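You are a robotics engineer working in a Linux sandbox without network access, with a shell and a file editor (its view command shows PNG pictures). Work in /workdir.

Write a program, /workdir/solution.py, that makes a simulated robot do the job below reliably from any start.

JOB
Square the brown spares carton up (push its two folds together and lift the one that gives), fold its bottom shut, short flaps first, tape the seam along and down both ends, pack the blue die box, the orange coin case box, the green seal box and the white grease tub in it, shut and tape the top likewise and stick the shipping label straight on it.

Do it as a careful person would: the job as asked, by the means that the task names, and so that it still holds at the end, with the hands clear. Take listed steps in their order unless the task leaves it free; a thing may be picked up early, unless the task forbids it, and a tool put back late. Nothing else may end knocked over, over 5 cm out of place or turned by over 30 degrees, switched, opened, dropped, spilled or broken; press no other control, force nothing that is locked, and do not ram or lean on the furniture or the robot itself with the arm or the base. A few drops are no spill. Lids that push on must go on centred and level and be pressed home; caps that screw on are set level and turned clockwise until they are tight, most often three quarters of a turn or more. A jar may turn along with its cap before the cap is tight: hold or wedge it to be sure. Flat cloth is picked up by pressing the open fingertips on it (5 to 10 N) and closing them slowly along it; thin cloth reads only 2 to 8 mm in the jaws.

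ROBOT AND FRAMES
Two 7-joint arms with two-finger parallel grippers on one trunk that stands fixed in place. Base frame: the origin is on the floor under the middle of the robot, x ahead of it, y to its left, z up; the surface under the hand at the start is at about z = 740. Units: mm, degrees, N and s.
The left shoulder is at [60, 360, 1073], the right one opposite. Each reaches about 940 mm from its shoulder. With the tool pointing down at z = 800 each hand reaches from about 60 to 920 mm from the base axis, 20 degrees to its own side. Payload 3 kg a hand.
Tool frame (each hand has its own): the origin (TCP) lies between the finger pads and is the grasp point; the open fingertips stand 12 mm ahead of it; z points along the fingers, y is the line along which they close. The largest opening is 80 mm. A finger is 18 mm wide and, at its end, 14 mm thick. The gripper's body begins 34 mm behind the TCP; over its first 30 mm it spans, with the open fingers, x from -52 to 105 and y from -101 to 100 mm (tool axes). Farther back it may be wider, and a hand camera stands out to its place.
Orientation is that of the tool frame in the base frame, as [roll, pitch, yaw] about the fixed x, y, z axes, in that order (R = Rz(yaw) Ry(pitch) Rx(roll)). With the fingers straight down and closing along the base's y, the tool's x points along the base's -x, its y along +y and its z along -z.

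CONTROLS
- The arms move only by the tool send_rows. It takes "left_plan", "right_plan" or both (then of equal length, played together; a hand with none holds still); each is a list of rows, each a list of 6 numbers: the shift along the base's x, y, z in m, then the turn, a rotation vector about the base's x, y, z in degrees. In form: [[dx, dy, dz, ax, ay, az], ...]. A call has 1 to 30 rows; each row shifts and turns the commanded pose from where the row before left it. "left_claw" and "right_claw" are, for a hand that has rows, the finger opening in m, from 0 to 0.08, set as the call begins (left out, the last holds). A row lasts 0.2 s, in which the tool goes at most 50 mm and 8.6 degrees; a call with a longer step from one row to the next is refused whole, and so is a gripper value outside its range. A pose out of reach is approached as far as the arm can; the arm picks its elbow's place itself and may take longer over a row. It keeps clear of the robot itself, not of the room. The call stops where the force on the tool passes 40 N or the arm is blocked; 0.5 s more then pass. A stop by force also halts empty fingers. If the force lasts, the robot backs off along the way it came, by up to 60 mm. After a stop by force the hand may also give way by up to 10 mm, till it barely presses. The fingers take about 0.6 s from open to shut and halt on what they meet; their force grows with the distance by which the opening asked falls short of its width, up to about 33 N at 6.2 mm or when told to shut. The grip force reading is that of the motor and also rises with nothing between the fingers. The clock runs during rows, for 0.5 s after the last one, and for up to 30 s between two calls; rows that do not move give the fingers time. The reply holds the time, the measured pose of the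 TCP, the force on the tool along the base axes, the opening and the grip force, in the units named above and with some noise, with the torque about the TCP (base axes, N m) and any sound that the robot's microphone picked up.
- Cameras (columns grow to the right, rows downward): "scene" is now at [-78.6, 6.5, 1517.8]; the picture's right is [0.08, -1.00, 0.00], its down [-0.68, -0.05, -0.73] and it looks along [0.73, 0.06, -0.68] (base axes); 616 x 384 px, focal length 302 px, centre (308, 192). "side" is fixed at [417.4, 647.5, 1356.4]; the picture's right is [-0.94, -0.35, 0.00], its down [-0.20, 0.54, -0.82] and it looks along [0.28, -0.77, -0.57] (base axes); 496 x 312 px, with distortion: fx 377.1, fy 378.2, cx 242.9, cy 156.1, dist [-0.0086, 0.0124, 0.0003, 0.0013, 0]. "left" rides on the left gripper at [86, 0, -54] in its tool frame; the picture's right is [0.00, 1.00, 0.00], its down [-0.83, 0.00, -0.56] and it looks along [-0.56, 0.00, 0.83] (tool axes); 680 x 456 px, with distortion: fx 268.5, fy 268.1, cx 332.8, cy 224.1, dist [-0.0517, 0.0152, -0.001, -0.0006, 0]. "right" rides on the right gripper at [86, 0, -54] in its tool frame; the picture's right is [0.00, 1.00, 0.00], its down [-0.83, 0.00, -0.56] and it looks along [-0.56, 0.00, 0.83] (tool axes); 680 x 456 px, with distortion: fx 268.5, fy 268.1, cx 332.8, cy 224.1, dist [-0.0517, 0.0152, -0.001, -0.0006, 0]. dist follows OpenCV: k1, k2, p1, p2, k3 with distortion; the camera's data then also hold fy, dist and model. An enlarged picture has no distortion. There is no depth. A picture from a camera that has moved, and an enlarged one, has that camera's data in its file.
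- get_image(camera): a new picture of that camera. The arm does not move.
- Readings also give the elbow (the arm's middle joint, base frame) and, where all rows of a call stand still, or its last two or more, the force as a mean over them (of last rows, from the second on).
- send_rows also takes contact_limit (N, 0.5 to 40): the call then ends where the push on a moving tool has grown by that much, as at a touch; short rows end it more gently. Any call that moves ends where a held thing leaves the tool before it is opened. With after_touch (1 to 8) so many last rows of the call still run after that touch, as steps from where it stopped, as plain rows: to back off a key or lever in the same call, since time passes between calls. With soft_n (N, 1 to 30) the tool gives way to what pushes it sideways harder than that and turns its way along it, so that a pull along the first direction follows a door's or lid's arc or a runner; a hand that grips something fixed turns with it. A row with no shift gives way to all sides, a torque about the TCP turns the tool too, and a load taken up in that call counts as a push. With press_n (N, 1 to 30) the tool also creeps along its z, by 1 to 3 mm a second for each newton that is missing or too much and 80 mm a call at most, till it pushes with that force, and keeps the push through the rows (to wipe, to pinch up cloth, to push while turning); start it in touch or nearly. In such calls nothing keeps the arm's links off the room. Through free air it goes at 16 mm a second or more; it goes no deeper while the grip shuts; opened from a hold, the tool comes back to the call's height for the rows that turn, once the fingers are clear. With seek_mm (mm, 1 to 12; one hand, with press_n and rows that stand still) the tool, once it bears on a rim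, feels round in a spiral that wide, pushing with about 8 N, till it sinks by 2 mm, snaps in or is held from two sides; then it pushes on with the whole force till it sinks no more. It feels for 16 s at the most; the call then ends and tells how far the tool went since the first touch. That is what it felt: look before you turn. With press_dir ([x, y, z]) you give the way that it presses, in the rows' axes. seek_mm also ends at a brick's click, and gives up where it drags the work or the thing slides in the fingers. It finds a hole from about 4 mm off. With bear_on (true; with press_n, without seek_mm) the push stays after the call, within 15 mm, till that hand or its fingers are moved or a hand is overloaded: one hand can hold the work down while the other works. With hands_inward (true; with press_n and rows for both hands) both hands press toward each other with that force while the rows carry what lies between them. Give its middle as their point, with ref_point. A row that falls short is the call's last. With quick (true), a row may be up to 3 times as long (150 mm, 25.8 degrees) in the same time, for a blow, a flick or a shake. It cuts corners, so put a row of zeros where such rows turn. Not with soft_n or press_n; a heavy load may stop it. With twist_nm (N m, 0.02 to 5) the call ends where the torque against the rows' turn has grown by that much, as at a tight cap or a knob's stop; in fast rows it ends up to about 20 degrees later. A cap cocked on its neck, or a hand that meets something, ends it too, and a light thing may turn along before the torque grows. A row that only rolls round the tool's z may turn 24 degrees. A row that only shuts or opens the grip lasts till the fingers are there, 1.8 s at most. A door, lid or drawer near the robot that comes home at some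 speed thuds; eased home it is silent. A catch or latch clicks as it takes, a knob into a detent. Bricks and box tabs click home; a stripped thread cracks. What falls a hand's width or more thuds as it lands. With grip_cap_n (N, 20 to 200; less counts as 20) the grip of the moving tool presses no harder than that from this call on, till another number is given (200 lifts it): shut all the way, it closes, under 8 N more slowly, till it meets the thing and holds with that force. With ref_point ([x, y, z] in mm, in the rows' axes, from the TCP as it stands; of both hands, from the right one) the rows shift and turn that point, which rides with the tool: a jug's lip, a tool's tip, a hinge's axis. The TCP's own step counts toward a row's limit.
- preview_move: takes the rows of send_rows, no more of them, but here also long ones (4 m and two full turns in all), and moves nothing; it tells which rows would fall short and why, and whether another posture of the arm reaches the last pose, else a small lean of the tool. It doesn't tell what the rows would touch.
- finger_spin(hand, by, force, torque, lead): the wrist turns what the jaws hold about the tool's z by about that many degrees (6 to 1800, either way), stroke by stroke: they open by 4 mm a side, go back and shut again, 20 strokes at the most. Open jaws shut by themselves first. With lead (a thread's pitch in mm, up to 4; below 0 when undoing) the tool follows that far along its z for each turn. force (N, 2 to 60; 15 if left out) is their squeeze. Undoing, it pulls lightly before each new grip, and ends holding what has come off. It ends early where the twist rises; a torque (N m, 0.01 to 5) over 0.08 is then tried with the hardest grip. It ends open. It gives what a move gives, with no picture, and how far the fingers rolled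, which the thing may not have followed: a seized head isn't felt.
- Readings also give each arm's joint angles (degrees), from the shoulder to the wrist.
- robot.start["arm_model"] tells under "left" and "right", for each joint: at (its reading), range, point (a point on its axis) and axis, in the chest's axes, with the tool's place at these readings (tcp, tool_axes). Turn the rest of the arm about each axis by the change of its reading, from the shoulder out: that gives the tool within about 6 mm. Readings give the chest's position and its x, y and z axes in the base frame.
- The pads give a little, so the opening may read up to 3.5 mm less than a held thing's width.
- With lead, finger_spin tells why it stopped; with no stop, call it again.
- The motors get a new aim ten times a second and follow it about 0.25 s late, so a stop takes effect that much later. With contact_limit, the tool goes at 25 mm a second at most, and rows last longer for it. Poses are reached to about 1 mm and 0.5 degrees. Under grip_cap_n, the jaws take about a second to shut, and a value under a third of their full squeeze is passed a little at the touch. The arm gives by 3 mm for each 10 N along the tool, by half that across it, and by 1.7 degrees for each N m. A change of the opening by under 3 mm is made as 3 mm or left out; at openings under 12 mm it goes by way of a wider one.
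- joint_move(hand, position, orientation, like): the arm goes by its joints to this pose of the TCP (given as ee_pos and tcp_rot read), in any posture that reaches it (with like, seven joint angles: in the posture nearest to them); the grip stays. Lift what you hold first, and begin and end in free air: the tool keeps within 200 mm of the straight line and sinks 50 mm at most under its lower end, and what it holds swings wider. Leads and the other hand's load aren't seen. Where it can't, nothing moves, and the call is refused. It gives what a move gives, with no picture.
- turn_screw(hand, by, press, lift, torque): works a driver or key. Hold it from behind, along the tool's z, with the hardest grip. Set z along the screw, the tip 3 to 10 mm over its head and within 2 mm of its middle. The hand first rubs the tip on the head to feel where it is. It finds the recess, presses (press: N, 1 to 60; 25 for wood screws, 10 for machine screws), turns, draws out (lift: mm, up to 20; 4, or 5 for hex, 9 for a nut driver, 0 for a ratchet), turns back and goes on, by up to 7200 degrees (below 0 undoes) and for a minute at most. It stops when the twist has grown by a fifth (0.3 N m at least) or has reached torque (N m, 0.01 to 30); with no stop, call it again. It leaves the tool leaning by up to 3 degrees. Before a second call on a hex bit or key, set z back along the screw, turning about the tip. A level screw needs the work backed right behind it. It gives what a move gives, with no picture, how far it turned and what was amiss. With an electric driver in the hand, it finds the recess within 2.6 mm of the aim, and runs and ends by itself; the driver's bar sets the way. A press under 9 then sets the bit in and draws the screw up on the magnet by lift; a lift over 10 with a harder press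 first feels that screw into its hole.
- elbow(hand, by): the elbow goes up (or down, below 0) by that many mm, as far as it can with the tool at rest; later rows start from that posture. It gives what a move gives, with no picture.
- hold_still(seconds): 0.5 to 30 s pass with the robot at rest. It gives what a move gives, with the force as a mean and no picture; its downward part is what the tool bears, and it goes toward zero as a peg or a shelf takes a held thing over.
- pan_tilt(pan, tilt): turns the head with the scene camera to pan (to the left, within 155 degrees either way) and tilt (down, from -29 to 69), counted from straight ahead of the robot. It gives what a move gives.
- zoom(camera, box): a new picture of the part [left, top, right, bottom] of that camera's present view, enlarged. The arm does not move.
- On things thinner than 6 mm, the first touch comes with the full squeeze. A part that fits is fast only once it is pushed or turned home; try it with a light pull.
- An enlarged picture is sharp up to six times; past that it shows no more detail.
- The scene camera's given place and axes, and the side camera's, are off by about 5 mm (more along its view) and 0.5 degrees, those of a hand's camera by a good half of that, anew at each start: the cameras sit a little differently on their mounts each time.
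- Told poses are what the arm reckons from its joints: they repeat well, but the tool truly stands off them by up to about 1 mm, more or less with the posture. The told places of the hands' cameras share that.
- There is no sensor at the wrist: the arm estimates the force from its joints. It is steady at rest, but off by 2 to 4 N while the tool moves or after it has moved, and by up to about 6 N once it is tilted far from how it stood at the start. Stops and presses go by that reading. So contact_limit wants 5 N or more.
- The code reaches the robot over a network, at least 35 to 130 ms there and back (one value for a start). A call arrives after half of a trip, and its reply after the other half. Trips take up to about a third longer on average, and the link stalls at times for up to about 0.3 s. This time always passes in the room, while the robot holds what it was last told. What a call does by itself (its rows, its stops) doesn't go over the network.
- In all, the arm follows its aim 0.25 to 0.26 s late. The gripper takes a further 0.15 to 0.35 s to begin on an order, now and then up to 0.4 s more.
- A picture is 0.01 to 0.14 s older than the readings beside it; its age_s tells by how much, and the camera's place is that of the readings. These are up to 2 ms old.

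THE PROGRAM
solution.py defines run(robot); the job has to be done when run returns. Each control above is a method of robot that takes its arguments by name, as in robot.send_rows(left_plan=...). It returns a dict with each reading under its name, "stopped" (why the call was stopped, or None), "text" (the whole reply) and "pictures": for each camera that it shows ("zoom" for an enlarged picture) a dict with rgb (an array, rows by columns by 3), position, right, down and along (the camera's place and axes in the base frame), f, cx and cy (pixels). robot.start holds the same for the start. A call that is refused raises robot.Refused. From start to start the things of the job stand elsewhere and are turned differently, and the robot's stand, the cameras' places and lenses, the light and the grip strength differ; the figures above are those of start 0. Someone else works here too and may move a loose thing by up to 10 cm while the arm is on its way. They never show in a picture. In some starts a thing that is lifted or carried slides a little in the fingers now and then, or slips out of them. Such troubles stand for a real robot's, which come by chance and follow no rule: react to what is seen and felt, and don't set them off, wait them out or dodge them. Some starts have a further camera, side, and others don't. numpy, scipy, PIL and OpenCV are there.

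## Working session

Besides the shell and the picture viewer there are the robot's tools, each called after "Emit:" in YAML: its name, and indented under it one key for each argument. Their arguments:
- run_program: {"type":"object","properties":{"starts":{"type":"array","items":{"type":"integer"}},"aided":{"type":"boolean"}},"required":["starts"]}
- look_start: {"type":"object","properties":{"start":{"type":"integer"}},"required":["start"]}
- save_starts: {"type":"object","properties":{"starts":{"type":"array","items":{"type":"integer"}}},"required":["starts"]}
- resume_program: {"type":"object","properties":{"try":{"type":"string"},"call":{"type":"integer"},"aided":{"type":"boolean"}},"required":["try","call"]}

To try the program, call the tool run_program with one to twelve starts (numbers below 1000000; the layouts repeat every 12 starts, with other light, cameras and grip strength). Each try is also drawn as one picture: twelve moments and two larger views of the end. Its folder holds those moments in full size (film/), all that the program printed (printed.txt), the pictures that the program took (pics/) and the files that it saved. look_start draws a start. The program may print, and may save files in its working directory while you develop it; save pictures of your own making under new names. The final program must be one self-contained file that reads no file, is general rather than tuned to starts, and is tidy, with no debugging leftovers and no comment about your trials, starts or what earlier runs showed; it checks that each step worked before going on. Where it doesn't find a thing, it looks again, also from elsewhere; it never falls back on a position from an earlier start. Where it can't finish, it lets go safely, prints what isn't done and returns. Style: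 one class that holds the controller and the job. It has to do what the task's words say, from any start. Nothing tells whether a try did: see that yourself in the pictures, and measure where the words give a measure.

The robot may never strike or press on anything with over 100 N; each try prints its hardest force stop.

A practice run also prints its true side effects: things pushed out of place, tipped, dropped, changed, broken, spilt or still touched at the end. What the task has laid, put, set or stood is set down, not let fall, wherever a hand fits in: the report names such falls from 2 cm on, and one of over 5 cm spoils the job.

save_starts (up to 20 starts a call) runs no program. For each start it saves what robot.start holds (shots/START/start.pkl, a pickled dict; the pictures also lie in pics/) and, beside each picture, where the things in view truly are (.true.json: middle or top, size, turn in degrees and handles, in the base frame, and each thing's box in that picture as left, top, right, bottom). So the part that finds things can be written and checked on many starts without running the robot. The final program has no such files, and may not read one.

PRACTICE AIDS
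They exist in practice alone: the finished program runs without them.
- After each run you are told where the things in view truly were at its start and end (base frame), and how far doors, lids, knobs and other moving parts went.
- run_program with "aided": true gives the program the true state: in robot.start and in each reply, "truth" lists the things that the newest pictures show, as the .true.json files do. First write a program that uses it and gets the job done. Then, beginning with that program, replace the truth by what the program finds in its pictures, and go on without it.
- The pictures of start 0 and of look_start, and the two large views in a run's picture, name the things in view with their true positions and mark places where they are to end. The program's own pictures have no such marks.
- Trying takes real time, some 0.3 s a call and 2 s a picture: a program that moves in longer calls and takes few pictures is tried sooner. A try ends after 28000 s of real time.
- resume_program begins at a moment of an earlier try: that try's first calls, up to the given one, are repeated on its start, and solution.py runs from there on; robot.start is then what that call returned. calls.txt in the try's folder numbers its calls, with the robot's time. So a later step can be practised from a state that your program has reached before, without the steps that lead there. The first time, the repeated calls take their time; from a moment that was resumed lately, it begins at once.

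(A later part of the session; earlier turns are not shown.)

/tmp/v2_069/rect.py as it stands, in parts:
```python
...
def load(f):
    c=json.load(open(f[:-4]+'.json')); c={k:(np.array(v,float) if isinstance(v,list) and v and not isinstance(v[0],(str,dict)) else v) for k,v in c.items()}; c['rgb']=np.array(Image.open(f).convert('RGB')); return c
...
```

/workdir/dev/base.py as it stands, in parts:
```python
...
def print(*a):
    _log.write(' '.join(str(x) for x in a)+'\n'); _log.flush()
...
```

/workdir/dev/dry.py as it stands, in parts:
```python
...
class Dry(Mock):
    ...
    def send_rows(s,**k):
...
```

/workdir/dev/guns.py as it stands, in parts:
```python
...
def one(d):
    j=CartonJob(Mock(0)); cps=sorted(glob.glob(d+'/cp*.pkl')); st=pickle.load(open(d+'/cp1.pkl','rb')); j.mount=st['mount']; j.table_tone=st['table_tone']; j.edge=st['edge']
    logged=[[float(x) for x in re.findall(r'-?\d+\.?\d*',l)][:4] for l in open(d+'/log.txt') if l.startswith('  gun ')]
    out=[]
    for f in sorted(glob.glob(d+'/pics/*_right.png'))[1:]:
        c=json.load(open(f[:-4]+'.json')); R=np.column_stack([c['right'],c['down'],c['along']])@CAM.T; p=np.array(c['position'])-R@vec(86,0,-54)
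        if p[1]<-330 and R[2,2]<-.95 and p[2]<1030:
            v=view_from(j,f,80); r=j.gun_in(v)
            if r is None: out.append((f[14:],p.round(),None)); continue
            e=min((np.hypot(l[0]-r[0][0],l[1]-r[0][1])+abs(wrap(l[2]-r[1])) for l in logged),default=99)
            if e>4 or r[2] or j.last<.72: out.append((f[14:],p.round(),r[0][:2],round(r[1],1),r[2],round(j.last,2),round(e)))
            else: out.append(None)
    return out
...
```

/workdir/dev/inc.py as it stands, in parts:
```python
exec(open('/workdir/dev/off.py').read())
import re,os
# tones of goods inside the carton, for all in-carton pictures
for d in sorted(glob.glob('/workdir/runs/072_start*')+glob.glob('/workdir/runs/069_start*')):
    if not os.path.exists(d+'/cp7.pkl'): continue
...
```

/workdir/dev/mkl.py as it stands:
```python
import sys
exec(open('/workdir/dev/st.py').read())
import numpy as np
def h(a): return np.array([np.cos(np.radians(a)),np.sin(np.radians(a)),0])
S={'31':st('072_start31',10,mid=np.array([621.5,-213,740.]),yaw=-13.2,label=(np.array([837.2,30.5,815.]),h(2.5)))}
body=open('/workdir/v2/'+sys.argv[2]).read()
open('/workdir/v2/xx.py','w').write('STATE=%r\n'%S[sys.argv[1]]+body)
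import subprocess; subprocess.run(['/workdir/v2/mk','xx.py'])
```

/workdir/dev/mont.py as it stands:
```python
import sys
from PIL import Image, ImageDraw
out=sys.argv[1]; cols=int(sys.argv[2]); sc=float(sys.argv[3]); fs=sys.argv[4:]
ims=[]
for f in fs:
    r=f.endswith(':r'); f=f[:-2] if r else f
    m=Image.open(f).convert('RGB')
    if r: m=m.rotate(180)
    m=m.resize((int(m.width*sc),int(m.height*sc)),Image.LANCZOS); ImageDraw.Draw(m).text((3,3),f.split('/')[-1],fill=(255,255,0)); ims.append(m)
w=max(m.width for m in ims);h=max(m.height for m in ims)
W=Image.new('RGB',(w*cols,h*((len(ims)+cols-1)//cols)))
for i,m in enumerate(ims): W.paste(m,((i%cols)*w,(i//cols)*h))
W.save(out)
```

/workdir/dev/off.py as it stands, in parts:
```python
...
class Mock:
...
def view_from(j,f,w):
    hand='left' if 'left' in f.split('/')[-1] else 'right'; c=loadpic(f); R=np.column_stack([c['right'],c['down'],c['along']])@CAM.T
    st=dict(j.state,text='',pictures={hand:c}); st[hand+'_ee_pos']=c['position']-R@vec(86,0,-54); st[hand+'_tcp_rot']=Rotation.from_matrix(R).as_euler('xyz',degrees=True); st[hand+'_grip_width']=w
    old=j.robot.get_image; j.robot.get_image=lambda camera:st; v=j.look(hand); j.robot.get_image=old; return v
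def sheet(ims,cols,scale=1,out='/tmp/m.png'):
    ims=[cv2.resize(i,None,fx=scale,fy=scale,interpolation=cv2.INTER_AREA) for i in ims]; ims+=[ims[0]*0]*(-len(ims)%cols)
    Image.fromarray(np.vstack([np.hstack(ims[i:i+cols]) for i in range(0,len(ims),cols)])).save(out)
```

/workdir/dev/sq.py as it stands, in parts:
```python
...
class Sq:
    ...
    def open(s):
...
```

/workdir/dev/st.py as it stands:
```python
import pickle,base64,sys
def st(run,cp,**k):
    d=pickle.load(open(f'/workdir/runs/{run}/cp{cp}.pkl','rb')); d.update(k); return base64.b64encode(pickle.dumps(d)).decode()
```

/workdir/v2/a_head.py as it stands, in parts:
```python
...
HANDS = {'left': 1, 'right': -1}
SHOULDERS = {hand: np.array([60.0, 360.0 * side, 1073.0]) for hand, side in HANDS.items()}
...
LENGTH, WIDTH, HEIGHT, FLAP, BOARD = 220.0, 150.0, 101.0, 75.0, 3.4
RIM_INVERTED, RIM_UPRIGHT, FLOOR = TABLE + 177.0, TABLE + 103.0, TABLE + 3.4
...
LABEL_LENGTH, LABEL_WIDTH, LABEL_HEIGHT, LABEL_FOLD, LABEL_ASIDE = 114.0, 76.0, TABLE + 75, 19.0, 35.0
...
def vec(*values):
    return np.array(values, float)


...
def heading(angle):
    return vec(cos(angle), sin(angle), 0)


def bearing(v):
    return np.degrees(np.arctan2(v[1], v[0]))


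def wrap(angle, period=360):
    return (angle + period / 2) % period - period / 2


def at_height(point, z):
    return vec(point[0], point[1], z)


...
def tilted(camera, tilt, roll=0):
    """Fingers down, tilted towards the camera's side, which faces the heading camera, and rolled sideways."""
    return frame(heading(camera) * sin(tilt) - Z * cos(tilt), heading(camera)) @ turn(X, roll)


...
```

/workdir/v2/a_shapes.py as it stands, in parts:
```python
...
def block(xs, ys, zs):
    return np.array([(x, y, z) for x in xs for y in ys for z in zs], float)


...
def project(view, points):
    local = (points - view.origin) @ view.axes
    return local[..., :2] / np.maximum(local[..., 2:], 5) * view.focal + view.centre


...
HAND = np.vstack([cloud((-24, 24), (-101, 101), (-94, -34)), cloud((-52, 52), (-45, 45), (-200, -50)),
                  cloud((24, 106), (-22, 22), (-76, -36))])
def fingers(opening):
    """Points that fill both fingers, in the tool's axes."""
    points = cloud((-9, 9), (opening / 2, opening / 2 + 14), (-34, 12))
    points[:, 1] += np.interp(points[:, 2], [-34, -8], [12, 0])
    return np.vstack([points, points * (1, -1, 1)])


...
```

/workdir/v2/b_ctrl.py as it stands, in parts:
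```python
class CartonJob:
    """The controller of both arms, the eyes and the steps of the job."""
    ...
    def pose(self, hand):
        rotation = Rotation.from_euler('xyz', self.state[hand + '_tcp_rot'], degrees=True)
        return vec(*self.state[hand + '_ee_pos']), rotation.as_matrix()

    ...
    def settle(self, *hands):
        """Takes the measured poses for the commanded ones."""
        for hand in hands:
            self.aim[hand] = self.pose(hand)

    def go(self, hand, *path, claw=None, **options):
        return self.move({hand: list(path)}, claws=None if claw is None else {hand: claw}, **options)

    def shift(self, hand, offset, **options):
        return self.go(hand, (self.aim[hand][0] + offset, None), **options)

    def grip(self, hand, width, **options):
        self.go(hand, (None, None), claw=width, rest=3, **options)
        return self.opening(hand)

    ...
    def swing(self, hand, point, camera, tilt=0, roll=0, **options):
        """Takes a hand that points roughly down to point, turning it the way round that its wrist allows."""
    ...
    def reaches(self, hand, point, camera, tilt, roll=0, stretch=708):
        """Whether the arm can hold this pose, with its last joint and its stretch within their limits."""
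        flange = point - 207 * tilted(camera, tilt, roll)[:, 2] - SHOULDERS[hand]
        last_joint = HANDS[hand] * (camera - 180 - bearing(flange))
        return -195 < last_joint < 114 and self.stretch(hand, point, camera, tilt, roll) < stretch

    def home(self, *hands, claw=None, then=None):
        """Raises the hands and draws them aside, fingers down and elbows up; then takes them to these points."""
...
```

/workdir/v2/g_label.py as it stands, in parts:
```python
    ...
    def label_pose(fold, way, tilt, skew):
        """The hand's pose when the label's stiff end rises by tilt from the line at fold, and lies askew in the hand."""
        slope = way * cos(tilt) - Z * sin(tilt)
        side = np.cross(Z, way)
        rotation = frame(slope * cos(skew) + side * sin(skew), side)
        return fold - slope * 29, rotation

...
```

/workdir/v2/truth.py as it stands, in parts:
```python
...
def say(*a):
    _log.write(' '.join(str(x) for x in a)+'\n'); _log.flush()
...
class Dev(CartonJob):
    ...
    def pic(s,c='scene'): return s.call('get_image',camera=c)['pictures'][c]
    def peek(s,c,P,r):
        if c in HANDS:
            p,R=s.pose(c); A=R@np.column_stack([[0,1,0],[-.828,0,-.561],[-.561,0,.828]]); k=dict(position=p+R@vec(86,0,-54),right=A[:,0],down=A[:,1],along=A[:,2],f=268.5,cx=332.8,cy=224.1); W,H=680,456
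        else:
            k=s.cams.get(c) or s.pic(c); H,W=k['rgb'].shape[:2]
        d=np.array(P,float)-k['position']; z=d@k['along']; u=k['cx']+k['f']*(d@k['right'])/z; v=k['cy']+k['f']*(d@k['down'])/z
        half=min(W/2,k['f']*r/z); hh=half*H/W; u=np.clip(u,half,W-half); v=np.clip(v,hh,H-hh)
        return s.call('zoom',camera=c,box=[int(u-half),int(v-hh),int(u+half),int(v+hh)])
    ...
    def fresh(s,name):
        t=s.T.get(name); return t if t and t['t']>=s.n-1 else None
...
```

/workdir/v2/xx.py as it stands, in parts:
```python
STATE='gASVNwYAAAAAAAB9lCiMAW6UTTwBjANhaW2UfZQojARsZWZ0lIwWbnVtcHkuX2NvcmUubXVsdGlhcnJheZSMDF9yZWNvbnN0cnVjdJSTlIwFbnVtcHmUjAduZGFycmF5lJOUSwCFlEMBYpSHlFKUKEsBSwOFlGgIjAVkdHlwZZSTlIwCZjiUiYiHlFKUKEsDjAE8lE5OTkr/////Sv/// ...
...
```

View /tmp/m.png

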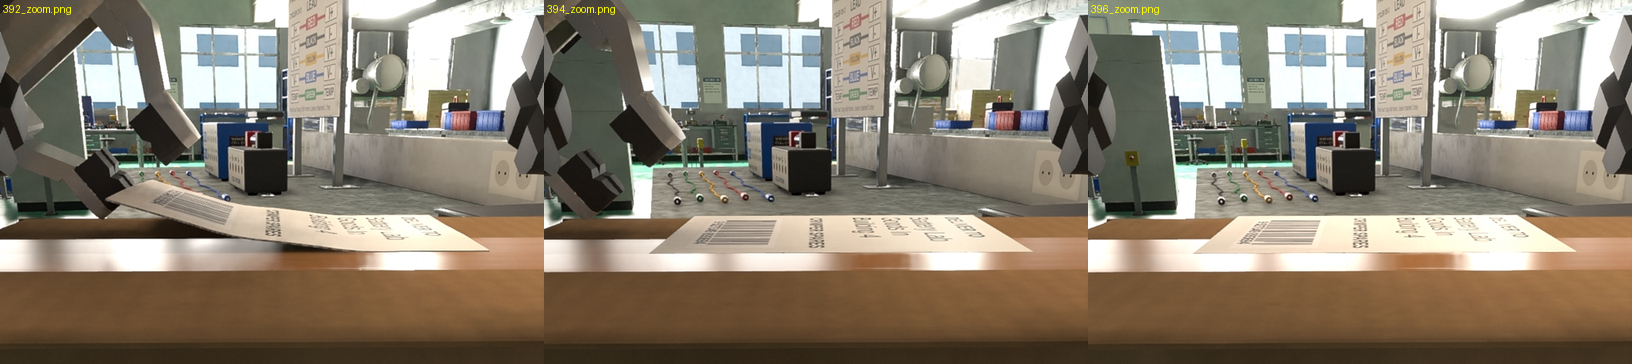

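```bash
cd /workdir; cat > v2/x14.py <<'EOF'
def run(robot):
    j=Dev(robot); vars(j).update(pickle.loads(base64.b64decode(STATE))); j.n=0; j.settle(*HANDS)
    try:
        top=RIM_UPRIGHT+BOARD; fold,way=j.label; skew=max(0.0, bearing(fold - SHOULDERS['left']) + 30 - bearing(way)); say('skew',skew)
        u=j.along; place=at_height(j.mid+LABEL_ASIDE*j.across-LABEL_FOLD*u,top)
        def shot(P=place-10*u+15*Z,r=130):
            j.peek('right',P,r); t=j.fresh('shipping label'); say('  shot',j.n,t and (t['centre'],t['yaw'],t['tilt'],t['foot_top_z']))
        if j.pose('left')[0][2]<890: j.shift('left',-40*u,step=3)
        j.swing('right',at_height(place-120*j.across-10*u,top+40),270+j.yaw,-35,claw=80)
        shot()
    except Exception: say(traceback.format_exc()[-700:])
EOF
python3 dev/mkl.py 31 x14.py
```

```text
(no output)
```

Emit:
resume_program:
  try: "072_start31"
  call: 335
  aided: true

```text
start 31: the program ran to its end; ended at 774 s after 3 calls; force stops 0; side effects: none; picture: runs/076_start31/film.png
truly, at the start (base frame, mm): brown spares carton middle [697.0, -229.0, 742.0], turned -100.0 degrees; blue die box middle [628.0, -48.0, 760.0], turned -16.0 degrees; brown spares carton inside top [654.0, -221.0, 818.0], turned -100.0 degrees; orange coin case box middle [638.0, 75.0, 757.0], turned -170.0 degrees; green seal box middle [721.0, 201.0, 752.0], turned 88.0 degrees; white grease tub middle [757.0, 55.0, 759.0], turned 48.0 degrees; shipping label middle [855.0, 32.0, 815.0], turned -87.0 degrees; brown spares carton back bottom flap middle [583.0, -361.0, 751.0], turned to 0.0 degrees (shut 90.0, open 0.0); brown spares carton front bottom flap middle [610.0, -214.0, 742.0], turned to 0.0 degrees (shut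 90.0, open 0.0); brown spares carton left bottom flap middle [620.0, -180.0, 748.0], turned to 0.0 degrees (shut 90.0, open 0.0); brown spares carton back wall middle [671.0, -377.0, 751.0], turned to 178.0 degrees (shut 90.0, open 0.0); brown spares carton left wall middle [704.0, -195.0, 748.0], turned to 2.0 degrees (shut 90.0, open 0.0); label feeder middle [881.0, 34.0, 777.0], turned -87.0 degrees; brown spares carton back top flap middle [758.0, -393.0, 751.0], turned to 0.0 degrees (shut 90.0, open 0.0)
truly, at the end (base frame, mm): brown spares carton middle [609.0, -290.0, 792.0], turned 167.0 degrees; shipping label middle [630.0, -177.0, 845.0], turned -103.0 degrees; brown spares carton right top flap middle [552.0, -196.0, 839.0], turned to 89.9 degrees (shut 90.0, open 0.0); brown spares carton front top flap middle [618.0, -253.0, 843.0], turned to 90.2 degrees (shut 90.0, open 0.0); brown spares carton back top flap middle [629.0, -176.0, 843.0], turned to 90.2 degrees (shut 90.0, open 0.0); brown spares carton right wall middle [515.0, -189.0, 792.0], turned to 87.5 degrees (shut 90.0, open 0.0); brown spares carton back wall middle [638.0, -139.0, 792.0], turned to 92.5 degrees (shut 90.0, open 0.0); brown spares carton front bottom flap middle [618.0, -253.0, 742.0], turned to 90.0 degrees (shut 90.0, open 0.0); brown spares carton left wall middle [733.0, -240.0, 792.0], turned to 87.5 degrees (shut 90.0, open 0.0); red tape gun middle [777.0, -594.0, 769.0], turned 16.0 degrees; label feeder middle [881.0, 34.0, 777.0], turned -87.0 degrees
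truly, parts that move: brown spares carton back bottom flap turns from 90 (shut) to 0 (open) degrees: 0 at the start, 0 to 90 on the way, 90 at the end; brown spares carton front bottom flap turns from 90 (shut) to 0 (open) degrees: 0 at the start, 0 to 90 on the way, 90 at the end; brown spares carton left bottom flap turns from 90 (shut) to 0 (open) degrees: 0 at the start, 0 to 0 on the way, 0 at the end; brown spares carton back wall turns from 90 (shut) to 0 (open) degrees: 178 at the start, 92.5 to 178 on the way, 92.5 at the end; brown spares carton left wall turns from 90 (shut) to 0 (open) degrees: 2 at the start, 2 to 87.5 on the way, 87.5 at the end; brown spares carton back top flap turns from 90 (shut) to 0 (open) degrees: 0 at the start, 0 to 90.2 on the way, 90.2 at the end; brown spares carton right top flap turns from 90 (shut) to 0 (open) degrees: 89.9 at the start, 89.9 to 89.9 on the way, 89.9 at the end; brown spares carton front top flap turns from 90 (shut) to 0 (open) degrees: 90.2 at the start, 90.2 to 90.2 on the way, 90.2 at the end
```

Emit:
resume_program:
  try: "072_start31"
  call: 336
  aided: true

```text
start 31: the program ran to its end; ended at 775 s after 2 calls; force stops 0; side effects: none; picture: runs/077_start31/film.png
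truly, at the start (base frame, mm): brown spares carton middle [697.0, -229.0, 742.0], turned -100.0 degrees; blue die box middle [628.0, -48.0, 760.0], turned -16.0 degrees; brown spares carton inside top [654.0, -221.0, 818.0], turned -100.0 degrees; orange coin case box middle [638.0, 75.0, 757.0], turned -170.0 degrees; green seal box middle [721.0, 201.0, 752.0], turned 88.0 degrees; white grease tub middle [757.0, 55.0, 759.0], turned 48.0 degrees; shipping label middle [855.0, 32.0, 815.0], turned -87.0 degrees; brown spares carton back bottom flap middle [583.0, -361.0, 751.0], turned to 0.0 degrees (shut 90.0, open 0.0); brown spares carton front bottom flap middle [610.0, -214.0, 742.0], turned to 0.0 degrees (shut 90.0, open 0.0); brown spares carton left bottom flap middle [620.0, -180.0, 748.0], turned to 0.0 degrees (shut 90.0, open 0.0); brown spares carton back wall middle [671.0, -377.0, 751.0], turned to 178.0 degrees (shut 90.0, open 0.0); brown spares carton left wall middle [704.0, -195.0, 748.0], turned to 2.0 degrees (shut 90.0, open 0.0); label feeder middle [881.0, 34.0, 777.0], turned -87.0 degrees; brown spares carton back top flap middle [758.0, -393.0, 751.0], turned to 0.0 degrees (shut 90.0, open 0.0)
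truly, at the end (base frame, mm): brown spares carton middle [609.0, -290.0, 792.0], turned 167.0 degrees; shipping label middle [630.0, -177.0, 845.0], turned -103.0 degrees; brown spares carton front top flap middle [618.0, -253.0, 843.0], turned to 90.2 degrees (shut 90.0, open 0.0); brown spares carton right top flap middle [552.0, -196.0, 839.0], turned to 89.9 degrees (shut 90.0, open 0.0); brown spares carton back top flap middle [629.0, -176.0, 843.0], turned to 90.2 degrees (shut 90.0, open 0.0); brown spares carton right wall middle [515.0, -189.0, 792.0], turned to 87.5 degrees (shut 90.0, open 0.0); brown spares carton front bottom flap middle [618.0, -253.0, 742.0], turned to 90.0 degrees (shut 90.0, open 0.0); brown spares carton back wall middle [638.0, -139.0, 792.0], turned to 92.5 degrees (shut 90.0, open 0.0); brown spares carton left wall middle [733.0, -240.0, 792.0], turned to 87.5 degrees (shut 90.0, open 0.0); red tape gun middle [777.0, -594.0, 769.0], turned 16.0 degrees; label feeder middle [881.0, 34.0, 777.0], turned -87.0 degrees
truly, parts that move: brown spares carton back bottom flap turns from 90 (shut) to 0 (open) degrees: 0 at the start, 0 to 90 on the way, 90 at the end; brown spares carton front bottom flap turns from 90 (shut) to 0 (open) degrees: 0 at the start, 0 to 90 on the way, 90 at the end; brown spares carton left bottom flap turns from 90 (shut) to 0 (open) degrees: 0 at the start, 0 to 0 on the way, 0 at the end; brown spares carton back wall turns from 90 (shut) to 0 (open) degrees: 178 at the start, 92.5 to 178 on the way, 92.5 at the end; brown spares carton left wall turns from 90 (shut) to 0 (open) degrees: 2 at the start, 2 to 87.5 on the way, 87.5 at the end; brown spares carton back top flap turns from 90 (shut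) to 0 (open) degrees: 0 at the start, 0 to 90.2 on the way, 90.2 at the end; brown spares carton right top flap turns from 90 (shut) to 0 (open) degrees: 89.9 at the start, 89.9 to 89.9 on the way, 89.9 at the end; brown spares carton front top flap turns from 90 (shut) to 0 (open) degrees: 90.2 at the start, 90.2 to 90.2 on the way, 90.2 at the end
```

```bash
cd /workdir; cat runs/07[67]_start31/log.txt | cut -c1-330; rm -f /tmp/m.png; python3 dev/mont.py /tmp/m.png 2 1 $(ls runs/07[67]_start31/pics/*zoom*.png | sed 's/$/:r/')
```

```text
skew 4.525105104369725
#1 771s run l[ 556 -159  873] w14 
#2 774s swing r[ 575 -288  886] w80 
  shot 3 ([630.0, -177.0, 845.0], -103.0, 1, [845.0, 846.0])
skew 4.525105104369725
#1 775s swing r[ 573 -289  887] w80 
  shot 2 ([630.0, -177.0, 845.0], -103.0, 0, [845.0, 845.0])
```

View /tmp/m.png

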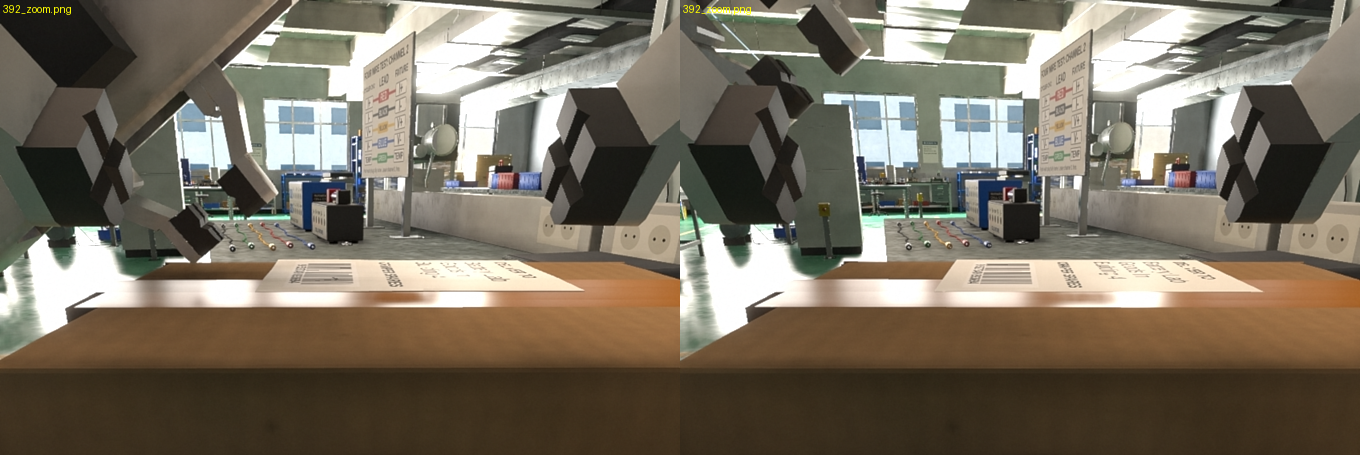

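```bash
cd /workdir; cat > dev/lab.py <<'EOF'
exec(open('/workdir/dev/off.py').read())
ims=[]
for run,fs in (('072_start31',('390','404','417')),('072_start37',('410',)),('072_start44',('426',)),('056_start12',None)):
    d='/workdir/runs/'+run
    j=CartonJob(Mock(0)); vars(j).update(pickle.load(open(d+'/cp10.pkl','rb')))
    if fs is None: fs=[sorted(glob.glob(d+'/pics/*_right.png'))[-1].split('/')[-1][:3]]; fs=['%03d'%(int(fs[0])-1)]
    for f in fs:
        v=view_from(j,f'{d}/pics/{f}_left.png',80); p,R=v.hand
        # rectify onto the plane of the pad
        xs,zs=np.meshgrid(np.arange(-70,70,.33),np.arange(-40,130,.33))
        P=np.dstack([xs,np.full_like(xs,-39.5),zs])@R.T+p
        uv=project(v,P).astype(np.float32); im=cv2.remap(v.rgb,uv[...,0],uv[...,1],cv2.INTER_LINEAR).astype(np.uint8)
        q=lambda x,z:(int((x+70)*3),int((z+40)*3))
        for z in(-9,29,67,105): cv2.line(im,q(-38,z),q(38,z),(255,0,0),1)
        cv2.rectangle(im,q(-9,-6),q(9,12),(0,255,0),1); cv2.putText(im,run[-2:]+' '+f,(5,20),0,.6,(255,255,0))
        ims.append(im)
sheet(ims,6,0.65)
EOF
rm /tmp/m.png; python3 dev/lab.py
```

```text
(no output)
```

View /tmp/m.png

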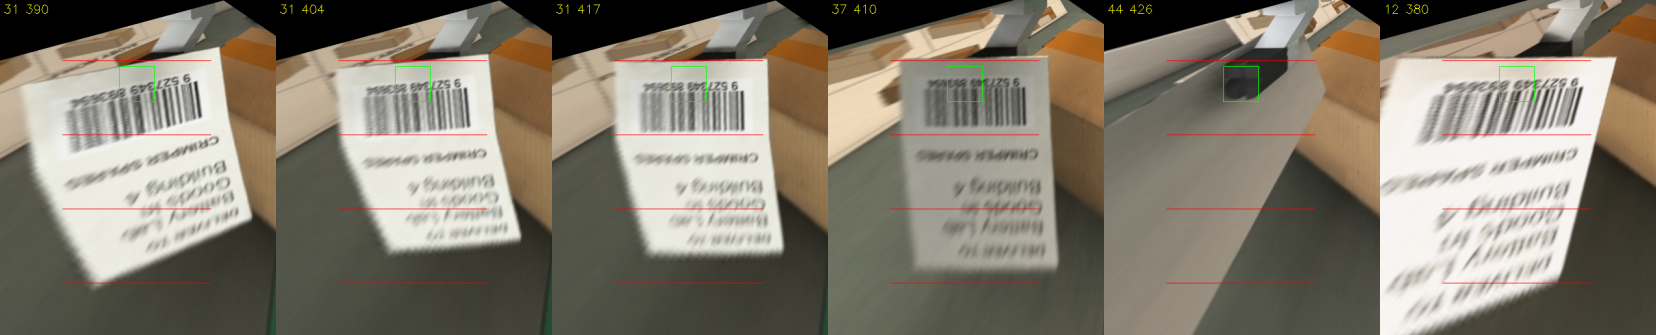

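```bash
cd /workdir; paste <(sed -n '326,338p' runs/072_start31/calls.txt) <(sed -n '326,338p' runs/077_start31/calls.txt); head -3 runs/077_start31/calls.txt; cat runs/067_start12/log.txt | cut -c1-150; tail -3 runs/067_start12/calls.txt; head -2 runs/067_start12/calls.txt; sed -n '/^== 10/,$p' runs/072_start31/log.txt | tail -8 | cut -c1-200
```

```text
326 741.0 s send_rows	326 741.0 s send_rows
327 741.0 s get_image	327 741.0 s get_image
328 743.1 s send_rows	328 743.1 s send_rows
329 748.0 s send_rows	329 748.0 s send_rows
330 750.0 s send_rows	330 750.0 s send_rows
331 754.1 s send_rows	331 754.1 s send_rows
332 757.1 s send_rows	332 757.1 s send_rows
333 761.4 s send_rows	333 761.4 s send_rows
334 765.8 s send_rows	334 765.8 s send_rows
335 767.3 s send_rows	335 767.3 s send_rows
336 771.7 s send_rows	336 771.7 s send_rows
337 775.6 s send_rows	337 775.0 s send_rows
338 778.4 s send_rows	338 775.1 s zoom
1 2.4 s send_rows
2 2.4 s get_image
3 2.5 s get_image
   label 317 317 [ -8.2 -38.8  47. ] 3.0 89 [861.0, 989.0]
#319 760s home r[ 520 -490 1080] w80 
#321 771s regrip_label l[ 632   77 1033] w80 
#322 773s regrip_label l[ 632   77 1033] w0 
True
   label 323 323 [ 3.4 -0.6 49.6] 0.0 90 [926.0, 1041.0]
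#324 778s lay_label l[646 -72 962] w0 
#326 786s lay_label l[624 -68 872] w0 
#327 788s lay_label l[624 -68 872] w14 
#328 792s lay_label l[555 -55 921] w14 
   label 329 329 [  3.4  40.4 125.7] -101.0 0 [845.0, 845.0]
#330 796s home l[ 520  269 1080] w80 r[ 520 -490 1080] w80 
#331 799s home l[632  77 972] w80 r[ 632 -293  972] w80 
  label on: u 1 v 36 angle -0.2 (array([-0.6, -1. ,  1.4]), np.float64(0.07029056748660878), 0, [845.0, 845.0])
#334 801s press_label l[ 670  273 1033] w80 
#336 811s press_label r[616 -65 926] w36 
#337 814s home l[ 520  270 1080] w80 r[ 519 -491 1080] w36 
350 806.0 s send_rows
351 811.1 s send_rows
352 814.3 s send_rows
1 2.4 s send_rows
2 2.5 s get_image
Traceback (most recent call last):
  File "solution.py", line 1720, in work
    say(f'== {i} {name} @{j.n} {j.state["time"]:.0f}s'); step()
                                                         ~~~~^^
  File "solution.py", line 1511, in stick_label
    raise RuntimeError('the label is not on the carton')
RuntimeError: the label is not on the carton
```

```bash
cd /workdir; cat > dev/two.py <<'EOF'
exec(open('/workdir/dev/off.py').read())
from scipy.spatial import cKDTree
j=CartonJob(Mock(0)); top=RIM_UPRIGHT+BOARD; j.yaw=-14; u=j.along
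def body(p,R,w): return np.vstack([HAND,fingers(w)])@R.T+p
res=[]
mids=[vec(640,-110,740),vec(690,-110,740),vec(690,-220,740),vec(625,-220,740)]
j.mid=mids[0]; place=at_height(j.mid+35*j.across-19*u,top)
for slope in (53,):
  L=np.vstack([body(*j.label_pose(place+3*Z,u,slope,sk),14) for sk in (0,12)]); T=cKDTree(L)
  for ahead,aside in((60,0),(60,-20),(64,-24)):
    res=[]
    for cam in range(90,391,15):
      for tilt in range(-45,50,5):
        for roll in range(-40,41,5):
            R=tilted(cam,tilt,roll); tips=block((-9,9),(-14,14),(12,))@R.T; low=tips[tips[:,2]<tips[:,2].min()+.1].mean(0)
            p=place+ahead*u+aside*j.across-low
            if not all(j.reaches('right',p+m-mids[0],cam,tilt,roll) for m in mids): continue
            B=body(p,R,0); H=HAND@R.T+p
            if H[:,2].min()<top+8: continue
            res.append((T.query(B)[0].min().round(),cam,tilt,roll,round(H[:,2].min()-top)))
    print(slope,ahead,aside,sorted(res)[::-1][:10])
EOF
python3 dev/two.py
```

```text
53 60 0 [(np.float64(3.0), 345, -15, 5, 20), (np.float64(2.0), 375, -10, 15, 19), (np.float64(2.0), 375, -15, 20, 9), (np.float64(2.0), 360, -5, 5, 37), (np.float64(2.0), 360, -10, 15, 19), (np.float64(2.0), 360, -15, 5, 20), (np.float64(2.0), 345, 5, 10, 29), (np.float64(2.0), 345, -5, 5, 37), (np.float64(2.0), 345, -10, 20, 11), (np.float64(2.0), 345, -10, 10, 27)]
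53 60 -20 [(np.float64(3.0), 375, -15, 20, 9), (np.float64(3.0), 375, -20, 15, 8), (np.float64(3.0), 345, -20, 5, 11), (np.float64(3.0), 315, -20, -15, 8), (np.float64(3.0), 300, -20, 5, 11), (np.float64(2.0), 390, -15, -10, 19), (np.float64(2.0), 360, -10, 5, 30), (np.float64(2.0), 360, -15, 15, 17), (np.float64(2.0), 360, -15, 0, 21), (np.float64(2.0), 360, -20, 0, 12)]
53 64 -24 [(np.float64(4.0), 330, -20, -5, 11), (np.float64(3.0), 360, -20, 10, 10), (np.float64(3.0), 360, -20, 5, 11), (np.float64(3.0), 345, -10, 0, 30), (np.float64(3.0), 345, -15, 0, 21), (np.float64(3.0), 345, -20, 0, 12), (np.float64(3.0), 330, -20, 15, 8), (np.float64(3.0), 330, -20, 5, 11), (np.float64(3.0), 315, -20, -15, 8), (np.float64(3.0), 300, -20, -5, 11)]
```

```bash
cd /workdir; cat > v2/x15.py <<'EOF'
VAR={0:(0,0),1:(0,0),2:(16,0),3:(16,0),4:(0,30),5:(0,30)}
def run(robot):
    j=Dev(robot)
    try:
        import os
        t=j.T['shipping label']; way=heading(wrap(t['yaw']+90,180)); fold=vec(*t['centre'])-19*way
        k=KEYS[tuple(np.round(robot.start['left_ee_pos']).astype(int))]; out,side=VAR[k]; say('variant',k,out,side)
        skew=max(0.0, bearing(fold - SHOULDERS['left']) + 30 - bearing(way))
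        j.home(*HANDS)
        def pose(back, above):
            p,R=j.label_pose(fold - back * way + above * Z, way, 32, skew); return p-out*R[:,2]+side*np.cross(Z,way),R
        j.go('left', pose(40, 90), pose(35, 0), (*pose(0, 0), 6), claw=60)
        j.grip('left', 0, grip_cap_n=200)
        j.go('left', pose(15, 5), pose(70, 25), (*pose(100, 140), 25), step=6)
        def shot():
            j.pic('left'); t=j.fresh('shipping label'); p,R=j.pose('left'); say('  shot',j.n,t and (R.T@(vec(*t['centre'])-p),t['yaw'],t['tilt'],t['foot_top_z']))
        shot()
        j.go('left',(vec(640,250,960),tilted(90,0)),rest=5); shot()
        j.grip('left',40); shot()
        j.go('left',(None,None),rest=25); shot()
        for q in range(2):
            j.robot.send_rows(left_plan=[[0,0,.05,0,0,0],[0,0,0,0,0,0],[0,0,-.05,0,0,0],[0,0,0,0,0,0]]*2,quick=bool(q)); j.go('left',(None,None),rest=2); shot()
    except Exception: say(traceback.format_exc()[-700:])
EOF
python3 - <<'EOF'
import pickle,numpy as np
K={tuple(int(x) for x in np.round(pickle.load(open(f'/workdir/shots/{k}/start.pkl','rb'))['left_ee_pos'])):k for k in range(6)}
print(K); s=open('/workdir/v2/x15.py').read(); open('/workdir/v2/x15.py','w').write(f'KEYS={K}\n'+s)
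EOF
v2/mk x15.py
```

```text
{(526, 157, 1060): 0, (573, 118, 1026): 1, (617, 163, 1067): 2, (620, 179, 996): 3, (614, 147, 1083): 4, (417, 581, 1060): 5}
```

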